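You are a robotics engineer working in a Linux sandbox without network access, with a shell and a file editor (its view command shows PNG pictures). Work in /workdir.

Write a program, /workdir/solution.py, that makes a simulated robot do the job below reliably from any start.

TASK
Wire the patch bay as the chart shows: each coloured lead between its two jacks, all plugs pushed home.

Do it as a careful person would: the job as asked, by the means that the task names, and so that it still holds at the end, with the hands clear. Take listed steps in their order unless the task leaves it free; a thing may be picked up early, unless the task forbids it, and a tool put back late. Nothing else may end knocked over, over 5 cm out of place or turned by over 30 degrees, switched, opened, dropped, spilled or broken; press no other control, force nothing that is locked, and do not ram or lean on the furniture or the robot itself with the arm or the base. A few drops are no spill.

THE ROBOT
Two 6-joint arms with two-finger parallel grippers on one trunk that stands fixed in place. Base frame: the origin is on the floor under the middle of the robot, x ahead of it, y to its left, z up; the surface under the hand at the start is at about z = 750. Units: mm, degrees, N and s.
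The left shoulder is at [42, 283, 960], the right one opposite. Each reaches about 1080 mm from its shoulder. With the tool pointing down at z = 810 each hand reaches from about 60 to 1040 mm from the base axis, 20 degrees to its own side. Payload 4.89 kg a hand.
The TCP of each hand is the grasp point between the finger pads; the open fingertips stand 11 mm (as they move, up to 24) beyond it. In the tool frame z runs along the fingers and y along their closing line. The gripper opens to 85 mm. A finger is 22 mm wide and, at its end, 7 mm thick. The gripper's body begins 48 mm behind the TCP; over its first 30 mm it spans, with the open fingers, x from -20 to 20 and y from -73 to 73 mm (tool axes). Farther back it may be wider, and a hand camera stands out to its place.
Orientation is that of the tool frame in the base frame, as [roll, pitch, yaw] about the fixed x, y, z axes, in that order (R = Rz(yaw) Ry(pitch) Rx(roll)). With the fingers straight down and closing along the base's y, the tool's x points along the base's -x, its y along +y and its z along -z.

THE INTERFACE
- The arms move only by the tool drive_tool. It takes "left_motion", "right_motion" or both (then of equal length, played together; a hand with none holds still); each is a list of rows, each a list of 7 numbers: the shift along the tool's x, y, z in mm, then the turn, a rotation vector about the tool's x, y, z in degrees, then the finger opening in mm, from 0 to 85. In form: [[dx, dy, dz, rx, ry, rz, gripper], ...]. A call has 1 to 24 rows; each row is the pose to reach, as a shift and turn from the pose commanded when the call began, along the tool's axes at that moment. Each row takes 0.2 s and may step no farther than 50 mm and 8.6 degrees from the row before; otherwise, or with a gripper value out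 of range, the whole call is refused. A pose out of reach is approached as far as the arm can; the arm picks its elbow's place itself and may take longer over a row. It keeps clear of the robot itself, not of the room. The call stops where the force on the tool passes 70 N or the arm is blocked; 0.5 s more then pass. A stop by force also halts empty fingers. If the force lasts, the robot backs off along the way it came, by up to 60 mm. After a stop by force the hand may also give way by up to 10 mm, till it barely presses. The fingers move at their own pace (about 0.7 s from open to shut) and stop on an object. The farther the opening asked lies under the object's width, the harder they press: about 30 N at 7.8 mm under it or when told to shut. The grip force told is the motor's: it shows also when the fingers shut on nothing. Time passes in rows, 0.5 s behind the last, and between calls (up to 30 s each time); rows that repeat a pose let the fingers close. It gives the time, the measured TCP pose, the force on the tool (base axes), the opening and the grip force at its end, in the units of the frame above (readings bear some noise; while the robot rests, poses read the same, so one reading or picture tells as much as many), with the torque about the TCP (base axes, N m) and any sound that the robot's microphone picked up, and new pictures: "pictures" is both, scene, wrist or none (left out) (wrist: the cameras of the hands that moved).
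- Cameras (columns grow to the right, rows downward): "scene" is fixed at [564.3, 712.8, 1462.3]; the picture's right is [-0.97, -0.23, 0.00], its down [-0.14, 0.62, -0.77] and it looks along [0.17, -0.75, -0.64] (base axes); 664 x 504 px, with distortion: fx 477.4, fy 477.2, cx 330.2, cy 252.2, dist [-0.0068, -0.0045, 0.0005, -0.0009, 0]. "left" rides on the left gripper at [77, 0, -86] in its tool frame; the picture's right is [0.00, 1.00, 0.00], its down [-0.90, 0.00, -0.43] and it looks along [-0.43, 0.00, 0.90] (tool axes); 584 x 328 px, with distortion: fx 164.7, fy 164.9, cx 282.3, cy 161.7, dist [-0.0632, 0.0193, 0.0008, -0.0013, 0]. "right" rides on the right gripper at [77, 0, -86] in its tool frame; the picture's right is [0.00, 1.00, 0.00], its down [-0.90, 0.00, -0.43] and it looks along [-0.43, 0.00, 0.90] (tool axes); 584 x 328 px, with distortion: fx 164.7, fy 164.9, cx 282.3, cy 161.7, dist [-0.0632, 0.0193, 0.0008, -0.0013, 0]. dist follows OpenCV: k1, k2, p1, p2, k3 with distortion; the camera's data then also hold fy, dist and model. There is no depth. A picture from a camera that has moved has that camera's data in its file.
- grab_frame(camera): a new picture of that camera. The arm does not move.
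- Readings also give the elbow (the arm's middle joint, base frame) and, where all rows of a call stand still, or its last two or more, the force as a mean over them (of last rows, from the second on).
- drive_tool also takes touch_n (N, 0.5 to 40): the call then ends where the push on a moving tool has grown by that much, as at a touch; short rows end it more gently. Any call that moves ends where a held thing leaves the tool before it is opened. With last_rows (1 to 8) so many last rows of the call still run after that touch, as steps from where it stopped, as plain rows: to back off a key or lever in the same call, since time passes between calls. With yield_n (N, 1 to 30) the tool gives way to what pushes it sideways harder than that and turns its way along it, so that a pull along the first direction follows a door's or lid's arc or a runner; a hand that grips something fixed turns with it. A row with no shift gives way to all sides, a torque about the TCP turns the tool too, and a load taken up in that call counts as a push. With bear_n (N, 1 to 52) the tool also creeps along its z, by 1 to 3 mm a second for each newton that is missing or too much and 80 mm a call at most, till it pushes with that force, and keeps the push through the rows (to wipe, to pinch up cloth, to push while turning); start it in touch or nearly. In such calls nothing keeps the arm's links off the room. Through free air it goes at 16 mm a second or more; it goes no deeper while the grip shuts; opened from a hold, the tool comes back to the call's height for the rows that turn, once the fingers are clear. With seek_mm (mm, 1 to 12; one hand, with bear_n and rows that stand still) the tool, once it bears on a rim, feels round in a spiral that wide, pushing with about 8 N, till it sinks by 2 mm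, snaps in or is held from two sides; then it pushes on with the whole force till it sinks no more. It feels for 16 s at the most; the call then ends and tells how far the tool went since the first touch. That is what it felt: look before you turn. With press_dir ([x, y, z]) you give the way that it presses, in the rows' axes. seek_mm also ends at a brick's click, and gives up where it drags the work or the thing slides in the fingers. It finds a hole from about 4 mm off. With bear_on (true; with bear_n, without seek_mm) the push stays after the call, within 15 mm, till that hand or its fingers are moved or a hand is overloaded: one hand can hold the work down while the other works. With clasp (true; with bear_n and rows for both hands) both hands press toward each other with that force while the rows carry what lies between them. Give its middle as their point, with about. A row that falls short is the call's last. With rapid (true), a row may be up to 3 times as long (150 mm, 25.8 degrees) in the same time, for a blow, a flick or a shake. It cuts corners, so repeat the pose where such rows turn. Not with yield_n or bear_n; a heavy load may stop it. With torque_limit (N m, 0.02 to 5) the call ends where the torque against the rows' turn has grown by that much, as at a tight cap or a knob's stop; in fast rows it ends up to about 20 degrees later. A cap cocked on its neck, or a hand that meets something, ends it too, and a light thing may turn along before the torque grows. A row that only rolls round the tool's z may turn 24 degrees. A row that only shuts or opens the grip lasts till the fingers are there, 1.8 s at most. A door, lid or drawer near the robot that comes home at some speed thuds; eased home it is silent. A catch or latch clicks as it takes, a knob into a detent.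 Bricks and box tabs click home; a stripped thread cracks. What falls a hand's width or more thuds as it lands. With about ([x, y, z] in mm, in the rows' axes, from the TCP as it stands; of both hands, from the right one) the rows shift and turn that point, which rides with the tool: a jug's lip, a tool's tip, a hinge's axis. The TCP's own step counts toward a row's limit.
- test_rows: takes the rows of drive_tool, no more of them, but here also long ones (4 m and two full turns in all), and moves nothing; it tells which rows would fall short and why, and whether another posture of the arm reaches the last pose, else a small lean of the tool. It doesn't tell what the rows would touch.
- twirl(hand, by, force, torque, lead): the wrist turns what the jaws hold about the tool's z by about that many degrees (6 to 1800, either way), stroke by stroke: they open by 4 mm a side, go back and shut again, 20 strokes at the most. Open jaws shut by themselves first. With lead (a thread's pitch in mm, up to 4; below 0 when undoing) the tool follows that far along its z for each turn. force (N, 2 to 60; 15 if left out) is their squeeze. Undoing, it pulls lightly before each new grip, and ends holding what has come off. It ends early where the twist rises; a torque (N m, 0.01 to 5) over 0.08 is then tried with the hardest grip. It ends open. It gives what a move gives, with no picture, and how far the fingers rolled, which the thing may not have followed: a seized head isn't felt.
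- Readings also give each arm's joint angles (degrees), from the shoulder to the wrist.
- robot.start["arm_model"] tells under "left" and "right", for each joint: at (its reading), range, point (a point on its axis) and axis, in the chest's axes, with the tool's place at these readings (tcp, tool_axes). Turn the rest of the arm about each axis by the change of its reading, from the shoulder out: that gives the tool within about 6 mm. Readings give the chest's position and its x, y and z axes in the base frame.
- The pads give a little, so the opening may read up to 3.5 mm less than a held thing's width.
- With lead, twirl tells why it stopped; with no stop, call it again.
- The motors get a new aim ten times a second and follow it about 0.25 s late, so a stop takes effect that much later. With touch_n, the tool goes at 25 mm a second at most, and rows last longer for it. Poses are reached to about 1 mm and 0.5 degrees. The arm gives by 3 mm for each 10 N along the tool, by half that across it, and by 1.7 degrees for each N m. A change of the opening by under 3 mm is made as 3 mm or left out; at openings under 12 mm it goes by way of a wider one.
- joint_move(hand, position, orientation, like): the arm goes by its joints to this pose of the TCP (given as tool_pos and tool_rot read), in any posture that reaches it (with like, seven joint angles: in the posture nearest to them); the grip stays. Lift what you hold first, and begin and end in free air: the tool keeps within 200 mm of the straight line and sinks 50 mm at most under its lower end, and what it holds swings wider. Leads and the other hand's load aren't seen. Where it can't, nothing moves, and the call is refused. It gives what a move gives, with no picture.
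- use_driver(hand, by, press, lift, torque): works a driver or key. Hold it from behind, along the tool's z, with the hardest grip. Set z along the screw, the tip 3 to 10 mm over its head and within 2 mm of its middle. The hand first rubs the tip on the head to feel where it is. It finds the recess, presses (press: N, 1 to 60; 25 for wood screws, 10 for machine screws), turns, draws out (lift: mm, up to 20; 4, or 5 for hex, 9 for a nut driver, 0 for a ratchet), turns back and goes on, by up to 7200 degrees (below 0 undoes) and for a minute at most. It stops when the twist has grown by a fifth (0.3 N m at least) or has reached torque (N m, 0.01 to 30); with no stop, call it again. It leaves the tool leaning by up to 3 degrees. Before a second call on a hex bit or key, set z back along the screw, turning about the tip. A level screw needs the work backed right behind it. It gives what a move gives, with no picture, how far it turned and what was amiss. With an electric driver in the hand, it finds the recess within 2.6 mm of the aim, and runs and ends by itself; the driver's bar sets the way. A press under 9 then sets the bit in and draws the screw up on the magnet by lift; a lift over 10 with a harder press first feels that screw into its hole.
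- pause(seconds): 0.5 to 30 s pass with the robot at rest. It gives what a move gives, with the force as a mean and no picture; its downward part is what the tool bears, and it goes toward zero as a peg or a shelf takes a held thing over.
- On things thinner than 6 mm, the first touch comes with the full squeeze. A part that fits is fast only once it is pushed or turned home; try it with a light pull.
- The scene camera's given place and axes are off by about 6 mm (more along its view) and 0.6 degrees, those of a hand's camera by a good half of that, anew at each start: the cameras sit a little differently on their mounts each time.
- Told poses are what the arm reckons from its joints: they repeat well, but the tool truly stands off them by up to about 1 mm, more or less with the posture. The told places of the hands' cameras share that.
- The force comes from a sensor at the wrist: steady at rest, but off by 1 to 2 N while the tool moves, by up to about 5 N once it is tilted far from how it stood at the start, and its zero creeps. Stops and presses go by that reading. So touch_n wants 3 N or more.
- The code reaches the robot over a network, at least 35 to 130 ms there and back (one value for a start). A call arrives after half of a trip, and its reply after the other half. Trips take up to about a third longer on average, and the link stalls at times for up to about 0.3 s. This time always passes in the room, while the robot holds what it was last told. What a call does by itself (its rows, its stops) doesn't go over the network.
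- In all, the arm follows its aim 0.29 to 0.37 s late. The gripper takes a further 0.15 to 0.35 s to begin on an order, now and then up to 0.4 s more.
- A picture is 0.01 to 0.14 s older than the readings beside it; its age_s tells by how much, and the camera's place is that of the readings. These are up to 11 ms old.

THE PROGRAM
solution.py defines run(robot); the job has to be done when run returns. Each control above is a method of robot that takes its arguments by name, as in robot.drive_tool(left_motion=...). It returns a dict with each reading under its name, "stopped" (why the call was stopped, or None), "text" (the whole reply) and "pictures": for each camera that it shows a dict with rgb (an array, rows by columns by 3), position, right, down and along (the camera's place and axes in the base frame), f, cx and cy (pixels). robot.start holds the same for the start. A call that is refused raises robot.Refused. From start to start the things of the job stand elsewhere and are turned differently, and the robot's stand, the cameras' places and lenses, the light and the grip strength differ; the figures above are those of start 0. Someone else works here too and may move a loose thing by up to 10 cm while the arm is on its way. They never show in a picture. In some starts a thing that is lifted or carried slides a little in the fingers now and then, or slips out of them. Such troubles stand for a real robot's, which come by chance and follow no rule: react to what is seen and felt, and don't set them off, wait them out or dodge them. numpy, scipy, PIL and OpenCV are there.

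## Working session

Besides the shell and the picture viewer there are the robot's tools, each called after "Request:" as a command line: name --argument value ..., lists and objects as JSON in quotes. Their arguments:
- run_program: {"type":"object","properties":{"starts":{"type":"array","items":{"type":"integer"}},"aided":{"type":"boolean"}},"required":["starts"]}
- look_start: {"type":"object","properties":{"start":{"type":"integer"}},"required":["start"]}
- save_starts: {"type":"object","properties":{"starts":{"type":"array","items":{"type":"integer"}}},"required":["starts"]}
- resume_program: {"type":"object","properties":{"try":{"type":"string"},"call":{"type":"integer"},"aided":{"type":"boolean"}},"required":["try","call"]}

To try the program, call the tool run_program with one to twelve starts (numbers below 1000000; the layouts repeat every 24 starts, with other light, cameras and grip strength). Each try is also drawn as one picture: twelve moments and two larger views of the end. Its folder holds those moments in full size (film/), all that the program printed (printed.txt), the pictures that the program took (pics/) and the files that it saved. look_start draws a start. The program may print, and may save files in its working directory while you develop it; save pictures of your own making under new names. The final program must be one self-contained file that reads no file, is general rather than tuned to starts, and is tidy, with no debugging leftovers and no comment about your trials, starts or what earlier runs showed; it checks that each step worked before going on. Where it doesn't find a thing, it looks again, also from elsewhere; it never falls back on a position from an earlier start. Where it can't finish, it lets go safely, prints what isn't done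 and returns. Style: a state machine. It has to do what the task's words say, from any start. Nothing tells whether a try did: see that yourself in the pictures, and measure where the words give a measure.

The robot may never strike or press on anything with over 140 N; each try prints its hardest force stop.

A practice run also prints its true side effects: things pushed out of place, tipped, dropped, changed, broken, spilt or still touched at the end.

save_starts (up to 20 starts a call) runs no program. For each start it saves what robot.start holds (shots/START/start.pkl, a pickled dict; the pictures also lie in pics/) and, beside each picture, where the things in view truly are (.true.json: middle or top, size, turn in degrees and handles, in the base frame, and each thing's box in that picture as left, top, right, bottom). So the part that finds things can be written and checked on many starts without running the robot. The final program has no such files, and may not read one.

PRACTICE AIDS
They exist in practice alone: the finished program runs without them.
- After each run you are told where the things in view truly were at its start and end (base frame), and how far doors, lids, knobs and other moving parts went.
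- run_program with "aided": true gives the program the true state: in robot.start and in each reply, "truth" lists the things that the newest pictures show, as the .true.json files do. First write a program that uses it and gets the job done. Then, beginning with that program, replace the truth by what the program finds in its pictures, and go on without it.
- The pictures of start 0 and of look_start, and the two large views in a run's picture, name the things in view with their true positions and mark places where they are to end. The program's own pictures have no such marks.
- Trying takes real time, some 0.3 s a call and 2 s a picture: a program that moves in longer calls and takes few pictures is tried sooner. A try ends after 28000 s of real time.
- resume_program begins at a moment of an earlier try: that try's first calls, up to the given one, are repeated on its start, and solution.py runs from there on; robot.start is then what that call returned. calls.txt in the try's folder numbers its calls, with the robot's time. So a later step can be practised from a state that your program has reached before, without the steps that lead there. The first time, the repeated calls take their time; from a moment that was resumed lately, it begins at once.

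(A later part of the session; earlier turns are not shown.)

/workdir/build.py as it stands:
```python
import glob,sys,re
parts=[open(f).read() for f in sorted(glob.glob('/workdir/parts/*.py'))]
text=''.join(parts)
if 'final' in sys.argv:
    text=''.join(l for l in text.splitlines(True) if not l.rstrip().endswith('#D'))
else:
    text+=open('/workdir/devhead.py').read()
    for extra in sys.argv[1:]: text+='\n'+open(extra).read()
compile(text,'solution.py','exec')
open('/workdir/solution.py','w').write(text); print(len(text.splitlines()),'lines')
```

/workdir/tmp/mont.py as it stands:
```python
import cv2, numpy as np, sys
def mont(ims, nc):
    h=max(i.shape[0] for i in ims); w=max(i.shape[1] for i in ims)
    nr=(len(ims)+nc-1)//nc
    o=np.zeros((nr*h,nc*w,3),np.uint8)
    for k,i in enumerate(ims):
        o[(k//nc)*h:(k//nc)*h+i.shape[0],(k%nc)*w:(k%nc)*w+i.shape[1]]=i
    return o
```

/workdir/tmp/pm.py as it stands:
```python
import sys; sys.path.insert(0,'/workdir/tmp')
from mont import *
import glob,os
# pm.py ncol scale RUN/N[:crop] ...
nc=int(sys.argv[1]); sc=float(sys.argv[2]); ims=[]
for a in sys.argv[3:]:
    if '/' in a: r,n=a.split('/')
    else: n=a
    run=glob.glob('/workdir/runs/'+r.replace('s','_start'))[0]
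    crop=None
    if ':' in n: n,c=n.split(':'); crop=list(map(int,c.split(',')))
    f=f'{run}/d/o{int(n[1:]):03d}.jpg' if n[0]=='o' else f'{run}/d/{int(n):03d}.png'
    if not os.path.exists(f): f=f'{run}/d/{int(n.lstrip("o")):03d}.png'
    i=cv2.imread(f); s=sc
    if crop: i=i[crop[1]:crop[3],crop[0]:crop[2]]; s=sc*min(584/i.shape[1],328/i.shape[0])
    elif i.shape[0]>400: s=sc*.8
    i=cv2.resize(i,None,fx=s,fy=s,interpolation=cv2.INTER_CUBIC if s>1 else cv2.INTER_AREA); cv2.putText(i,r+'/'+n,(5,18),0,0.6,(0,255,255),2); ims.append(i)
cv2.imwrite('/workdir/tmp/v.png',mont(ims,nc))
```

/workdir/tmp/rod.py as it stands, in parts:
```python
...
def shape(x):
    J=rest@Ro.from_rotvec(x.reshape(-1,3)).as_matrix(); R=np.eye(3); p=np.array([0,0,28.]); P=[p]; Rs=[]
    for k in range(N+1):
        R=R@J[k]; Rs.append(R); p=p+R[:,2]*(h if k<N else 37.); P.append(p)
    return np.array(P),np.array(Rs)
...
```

```bash
cd /workdir; sed -n 346,372p runs/016_start13/log.txt | cut -c1-220; cat runs/017_start13/log.txt | cut -c1-220 | tail -25; cat runs/017_start13/printed.txt | head -30;  python3 tmp/pm.py 2 1.3 016s13/81 82 83 84 019s37/84 85
```

```text
[ 696.5 c327 p81] STATE find_lead white
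[ 696.5 c327 p81]    look_at left [4.7, 6.2] [956. 191. 884.]
[ 696.5 c327 p81]     route left [0, 1] [(2.9, 0.1)]
[ 702.4 c329 p82]    look_at left [4.7] [936. 270. 800.]
[ 702.4 c329 p82]     route left [0, 1] [(1.0, 0.1)]
[ 706.2 c331 p83]    look_at left [8.2] [919. 183. 878.]
[ 706.2 c331 p83]     route left [0, 1] [(0.6, 0.1)]
[ 709.1 c333 p84] STATE plan_lead white
[ 709.1 c333 p84]   direct 1000.0 least 0.9 2 plugs None
[ 709.1 c333 p84]   move 2.5
[ 709.1 c333 p84] STATE move_lead white
[ 709.1 c333 p84]   grasp white left plug 70 False 0.1 [937. 141. 757.] to [ 712. -231.  757.] 90
[ 709.1 c333 p84]     route left [0, 12, 1] [(0.2, 0.1), (0.3, 0.1)]
[ 712.6 c335 p85]    last look [-0.6  0.3  0. ] 0.2 1.01 1.0 | TRUE along 1.0 off [-0.7 -1.1  0. ] ang 2.7
[ 717.8 c337 p85]    width 13.9 26.7 [0.3 0.2 0.3] [-0.8  1.7 -0.2]
[ 719.3 c338 p85]     route left [0, 7, 2, 17, 1] [(27.6, 4.4), (1.2, 1.1), (1.0, 0.1), (0.6, 0.1)]
[ 733.9 c342 p86] SETBACK the arm fell short
[ 733.9 c342 p86] STATE recover white
[ 733.9 c342 p86]     route left [0, 5, 1] [(3.9, 0.4), (0.7, 0.2)]
[ 739.1 c343 p86] SETBACK the arm fell short
[ 739.1 c343 p86] STATE recover white
[ 739.1 c343 p86]     route left [0, 5, 1] [(0.7, 0.2), (2.1, 0.7)]
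[ 744.4 c344 p86] SETBACK the arm fell short
[ 744.4 c344 p86] STATE recover white
[ 744.4 c344 p86]     route left [0, 1] [(1.2, 0.7)]
[ 745.8 c345 p86]     STOPPED stopped in row 2 (left hand): the force on the tool passed its limit at 74 N (the readings are from after the stop); the commanded pose is now the measured one
[ 745.8 c345 p86] SETBACK stopped in row 2 (left hand): the force on the tool passed its limit at 74 N (the readings are from after the stop); the commanded pose is now the measured one
[ 723.5 c343 p85] slide 30 [ 0.5 -1.4 -1.7] 13.9
[ 724.7 c345 p86] slide 35 [ 0.9 -0.8 -1.4] 13.9
[ 725.8 c346 p86] slide 40 [ 0.7 -1.3 -1.9] 13.9
[ 726.9 c347 p86] slide 45 [ 0.9 -1.  -1.7] 13.9
[ 728.1 c348 p86] slide 50 [ 0.8 -1.  -1.6] 13.9
[ 729.2 c349 p86] slide 55 [ 1.  -1.1 -1.5] 13.9
[ 730.3 c350 p86] slide 60 [ 0.4 -1.4 -1.6] 13.9
[ 731.5 c352 p87] slide 65 [ 0.4 -1.4 -2. ] 13.9
[ 732.7 c353 p87] slide 70 [ 1.  -1.5 -1.1] 13.9
[ 733.8 c354 p87] slide 75 [ 0.8 -1.2 -1. ] 13.9
[ 735.0 c355 p87] slide 80 [ 1.  -1.4 -1.9] 13.9
[ 736.1 c356 p87] slide 85 [ 0.9 -1.1 -1.5] 13.9
[ 737.2 c357 p87] slide 90 [ 0.9 -0.6 -1.2] 13.9
[ 738.4 c359 p88] slide 95 [ 0.9 -0.6 -1.7] 13.9
[ 739.5 c360 p88] slide 100 [ 1.3 -1.  -1.6] 13.9
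[ 740.7 c361 p88] slide 105 [ 1.3 -1.6 -1.9] 13.9
[ 741.8 c362 p88] slide 110 [ 0.8 -1.  -1.8] 13.9
[ 743.0 c363 p88] slide 115 [ 0.6 -0.9 -1.7] 13.9
[ 744.1 c364 p88] slide 120 [ 0.9 -1.2 -1.5] 13.9
[ 745.3 c366 p89] slide 125 [ 1.  -1.1 -1.2] 13.9
[ 746.5 c367 p89] slide 130 [ 0.8 -0.9 -1.5] 13.9
[ 747.6 c368 p89] slide 135 [ 0.6 -1.8 -1.5] 13.9
[ 748.7 c369 p89] slide 140 [ 1.1 -0.7 -1.5] 13.9
[ 749.9 c370 p89] slide 145 [ 0.9 -1.3 -1.6] 13.9
[ 749.9 c372 p91] END real 572
```

View /workdir/tmp/v.png

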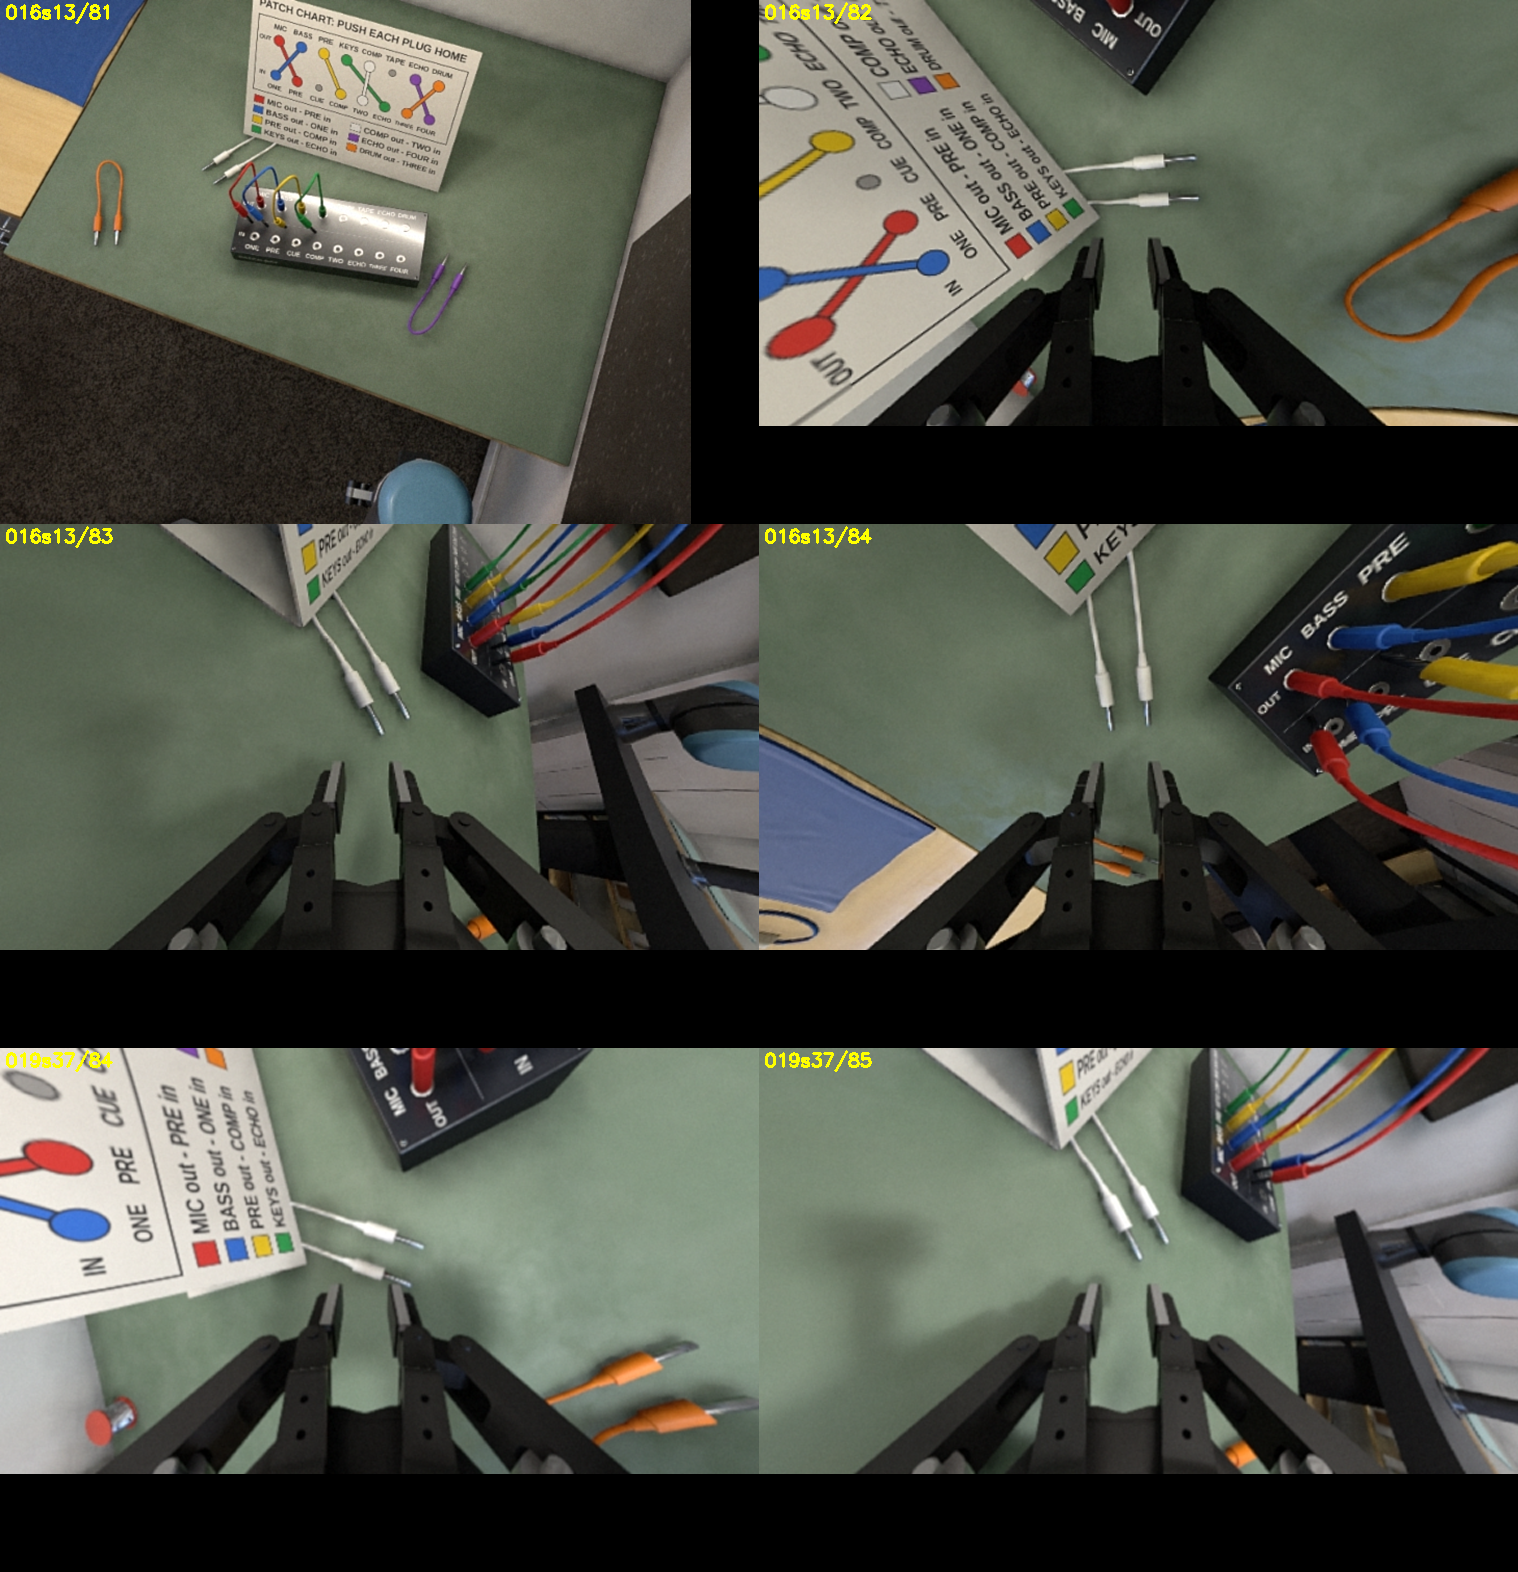

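```bash
cd /workdir; cat tmp/x_slide.py; sed -n 16,30p runs/017_start13/log.txt | cut -c1-200; ls runs/017_start13/d | tr '\n' ' '; python3 tmp/pm.py 3 0.85 017s13/85 86 87 88 89 90 91 016s13/86 87
```

```text
_RESUME = ('016_start13', 325)
class Job(Job):
    def move_lead(self, colour, grasp, bend, way):
        self.pinch(grasp, colour); arm = grasp.arm; p0 = arm.p + 2 * UP; f0 = arm.force; R = arm.R
        ax = unit(flat(grasp.plug.axis)); note("axis", ax.round(2), "chart", self.space.chart.axes[:, 2].round(2))
        for k in range(1, 30):
            arm.line(p0 + 5.0 * k * ax, R, step=3.0); note("slide", 5 * k, (arm.force - f0).round(1), arm.width)
            if k % 6 == 0: self.work.look(arm)
            if np.linalg.norm(arm.force - f0) > 25: break
        self.work.look(arm); self.work.look()
        return None
[ 708.2 c333 p84] STATE move_lead white
[ 708.2 c333 p84]     route  left [0, 12, 1] [(0.2, 0.1), (0.3, 0.1)]
[ 711.5 c335 p85]    last look [-0.1  0.3  0. ] 0.3 1.02 1.0 | TRUE along 0.9 off [-0.7 -1.   0. ] ang 2.8
[ 716.7 c337 p85]    width 13.9 26.6 [-0.7 -0.4 -0. ] [-0.2  1.6  0.7]
[ 716.7 c337 p85] axis [-0.85  0.53  0.  ] chart [-0.87 -0.03  0.5 ]
[ 717.8 c338 p85] slide 5 [ 1.2 -0.6 -2. ] 13.9
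[ 718.9 c339 p85] slide 10 [ 1.2 -0.3 -1.9] 13.9
[ 720.1 c340 p85] slide 15 [ 0.8 -0.8 -1.9] 13.9
[ 721.2 c341 p85] slide 20 [ 1.1 -0.8 -1.6] 13.9
[ 722.3 c342 p85] slide 25 [ 0.7 -1.2 -1.9] 13.9
[ 723.5 c343 p85] slide 30 [ 0.5 -1.4 -1.7] 13.9
[ 724.7 c345 p86] slide 35 [ 0.9 -0.8 -1.4] 13.9
[ 725.8 c346 p86] slide 40 [ 0.7 -1.3 -1.9] 13.9
[ 726.9 c347 p86] slide 45 [ 0.9 -1.  -1.7] 13.9
[ 728.1 c348 p86] slide 50 [ 0.8 -1.  -1.6] 13.9
081.pkl 081.png 082.pkl 082.png 083.pkl 083.png 084.pkl 084.png 085.pkl 085.png 086.pkl 086.png 087.pkl 087.png 088.pkl 088.png 089.pkl 089.png 090.pkl 090.png 091.pkl 091.png o081.jpg o082.jpg o083.jpg o084.jpg 
```

View /workdir/tmp/v.png

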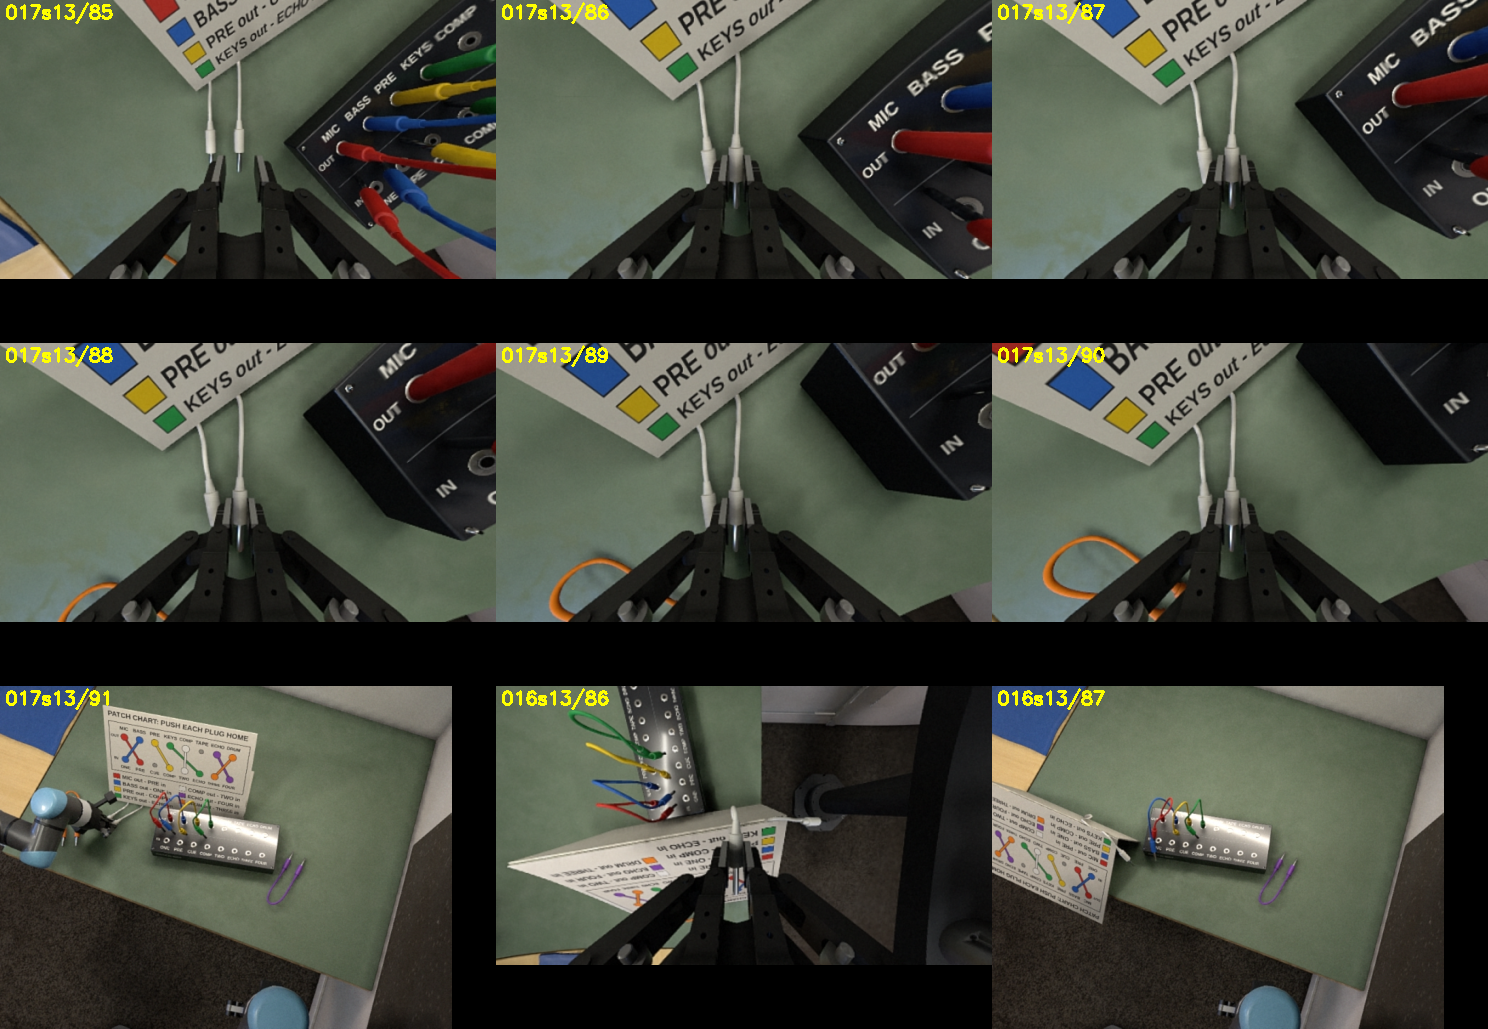

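```bash
cd /workdir; cat tmp/x_abort.py; sed -i 's/>= 9/>= 22/' tmp/x_abort.py; python3 build.py tmp/x_abort.py; grep -n "22" tmp/x_abort.py
```

```text
_MAXSET = 9
_RESUME = None
class _P(_pk.Pickler):
    def persistent_id(self, o):
        if o is _D["robot"]: return "robot"
        if isinstance(o, type) and globals().get(o.__name__) is o and o.__module__ == Job.__module__: return o.__name__
        if isinstance(o, type) and o.__name__ == "Job": return "Job"
class _U(_pk.Unpickler):
    def persistent_load(self, k): return _D["robot"] if k == "robot" else globals()[k]
class Job(Job):
    def recover(self):
        if sum(self.setbacks.values()) >= _MAXSET + _D.get("set0", 0):
            note("ABORT"); self.work.look(); [self.work.look(a) for a in self.arms]
            return None
        return super().recover()
    def choose_lead(self):
        self.views = []
        for a in self.arms: a.reply = None
        try:
            with open(f"d/state_{_D['calls']}.pkl", "wb") as f: _P(f).dump((self, _D["n"]))
        except Exception as e: note("no snapshot", e)
        return super().choose_lead()
def run(robot):
    _D["robot"] = robot
    watch(robot)
    try:
        if _RESUME and robot.start.get("time_s", 0) > 1:
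            job, _D["n"] = _U(open(f"/workdir/runs/{_RESUME[0]}/d/state_{_RESUME[1]}.pkl", "rb")).load(); _D["calls"] = _RESUME[1]
            _D["set0"] = sum(job.setbacks.values())
            job.survey = job.choose_lead
            for k, v in dict(shifts=collections.Counter(), bay_sure=True).items():
                if not hasattr(job, k): setattr(job, k, v)
        else:
            job = Job(robot)
        job.run()
    except Exception:
        note("CRASH", _tb.format_exc()); print(_tb.format_exc()[-400:])
    note("END real", round(_tm.time() - _D["t0"]))
3029 lines
```

```bash
cd /workdir; sed -i 's/_MAXSET = 9/_MAXSET = 20/' tmp/x_abort.py; python3 build.py tmp/x_abort.py; grep -h -B4 "fingers stopped at 0" runs/03[35]_*/log.txt runs/02[45]_*/log.txt | grep "grasp\|STATE\|SETB" | cut -c1-150 | head -40; echo; grep -h "  grasp " runs/03[35]_*/log.txt | awk '{print $6,$7,$8}' | grep -c cord;  grep -h "  grasp " runs/03[35]_*/log.txt | wc -l; grep -c "fingers stopped at 0" runs/03[35]_*/log.txt | grep -v ":0"
```

```text
3029 lines
[2365.3 c1031 p195] STATE shift_second purple
[2379.4 c1037 p196] SETBACK the fingers stopped at 0 mm
[ 974.4 c450 p107] SETBACK the fingers stopped at 0 mm

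47
144
runs/033_start218/log.txt:1
```

```bash
cd /workdir; cat runs/036_start1001/pics/$(ls runs/036_start1001/pics | grep json | sed -n 30p) | cut -c1-600; echo; python3 - <<'EOF'
import re
for s in ('1001','1011','1007'):
    L=[l.split() for l in open(f'runs/036_start{s}/calls.txt') if l[0].isdigit()]
    print(s,''.join({'grab_frame':'G','drive_tool':'.','pause':'P'}.get(l[3],'?') for l in L))
EOF
```

```text
{"position": [470.9, -172.1, 1884.4], "right": [0.1097, -0.994, 0.0], "down": [-0.9625, -0.1062, -0.2497], "along": [0.2482, 0.0274, -0.9683], "f": 587.4, "cx": 330.2, "cy": 252.2, "fy": 587.1, "dist": [-0.0068, -0.0045, 0.0005, -0.0009, 0], "model": "radial", "age_s": 0.028}

1001 ....GGG.G.G.G..G.G.GG..G..G.G.G.G..GG.G.G.G.G........PGG.PGG..G..................................G..G.G.G..G.G.G.G.G.............G.G.G..G........PGG.PGG........G.................................G.G.G.G.G......G................................G.G.G.G..G........G...............................G.G.G.G..G............G.G.G..G........PGG..PGG........G.PGG...........G.PGG.............G..................................G..G.G.G..G........G..G.G.G..G..............G.G.G.G.G......G...............................G.G.G.G.G............G.G.G...G.......PGG.PGG........G..................................G.G.G.G.G.G.G.G.G............G.G.G...G......PGG.PGG........G................................G..G.G.G.G.......G..................................G.G.G..G..G........PGG.PGG........G...............................G.G.G.G..G.G.G.G.G..........G.G.G..G.......PGG.PGG........G...............................G..G.G.G..G.......G.....................................G..G.G.G.G.....G...............................G..G.G.G..G.......G.....................................G..G.G.G..G.....G...............................G.G.G.G..G..G.G.G..G.G.G.G..G.
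1011 ....GGG...G.G.G.G...G..G.G.G..G.G.G.GG.G.G.G.G.......PGG.PGG..G...................................................................G.G..G.G.G............G.G..G.G..G.G.G.G.G............G.G.G..G.......PGG.PGG........G..................................G.G..G..G.G.....G...............................G.G.G.G..G.......G..........................................G.G.G.G..G.........PGG.PGG........G.................................G.G.G.G.G.G.G.G.G........PGG.PGG........G...................................G.G.G.G.G.G.G.G.G........PGG.PGG........G.PGG...........G...................................G.G.G.G..G.........G..G.G.G....G.............G.G.G.G..G.......G...................................G.G..G.G..G.........PGG.PGG........G................................G..G.G.G..G.G.G.G.G......PGG.PGG........G..................................G..G.G.G...G.......G..............................................G..G.G.G...G.....G....................................................G..G.G.G...G.....G......................................G.G.G.G.G.......G.................................G..G.G..G.G..G.G..G.G.G.G.G.G.
1007 ....GGG.G..G.G.G.G.GG.G..G.G.G.G..GG.G.G..G..G.......PGG........G.G.G.G..G........PGG.PGG..G..................................G.G.G.G.G.G.G..G..G..........G.G.G..G........PGG.PGG........G..................................G.G.G.G..G.......G................................G.G.G.G..G.......G................................G.G.G..G..G..........G.G.G..G.........PGG.PGG........G................................G..G.G.G..G.G.G..G..G............G.G..G..G.........PGG.PGG........G.PGG...........G...................................G..G.G.G..G.G.G.G.G..........G.G..G..G.......PGG.PGG........G......................................G.G.G.G..G.......G.................................G.G.G.G.G.............G.G.G.G........PGG.PGG........G................................G..G.G.G..G.G.G.G.G............G.G.G..G........PGG.PGG........G.PGG...........G.PGG.............G.................................G..G.G.G.G......G..................................G..G.G.G..G.......G...................................G.G.G.G..G......G...................................G.G.G.G..G.....G....................................G.G.G.G.G.G.G.G.G.G.G.G.G.
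```

```bash
cd /workdir; cat > tmp/pf.py <<'EOF'
"""Montage of the program's own pictures of a final-build try: pf.py ncol scale RUN_startN first last"""
import sys,glob,cv2,numpy as np
n,sc=int(sys.argv[1]),float(sys.argv[2]); tiles=[]; a=sys.argv[3:]
for d,lo,hi in zip(a[::3],a[1::3],a[2::3]):
    fs=sorted(glob.glob(f'runs/{d}/pics/*.png'),key=lambda f:int(f.split('/')[-1].split('_')[0])); fs=[f for f in fs if not f.split('/')[-1].startswith('000_')]
    for k in range(int(lo),int(hi)+1):
        im=cv2.imread(fs[k]); im=cv2.resize(im,(int(584*sc),int(328*sc))) if im.shape[0]==328 else cv2.resize(im[60:433],(int(584*sc),int(328*sc)))
        cv2.putText(im,f'{d[-4:]}/{k}',(2,14),0,0.5,(0,255,255),2); tiles.append(im)
while len(tiles)%n: tiles.append(tiles[0]*0)
cv2.imwrite('tmp/v.png',np.vstack([np.hstack(tiles[i:i+n]) for i in range(0,len(tiles),n)]))
EOF
python3 - <<'EOF'
for s,pat in (('1001','G..G.G.G..G........G..G.G.G..G'),('1011','G.G.G.G..G.........G..G.G.G....G')):
    L=[l.split() for l in open(f'/workdir/runs/036_start{s}/calls.txt') if l[0].isdigit()]
    t=''.join({'grab_frame':'G','drive_tool':'.','pause':'P'}.get(l[3],'?') for l in L)
    i=t.index(pat); print(s,t[:i].count('G'))
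EOF
```

```text
1001 76
1011 101
```

```bash
cd /workdir; python3 tmp/pf.py 3 0.88 036_start1001 78 83 036_start1011 103 108
```

```text
(no output)
```

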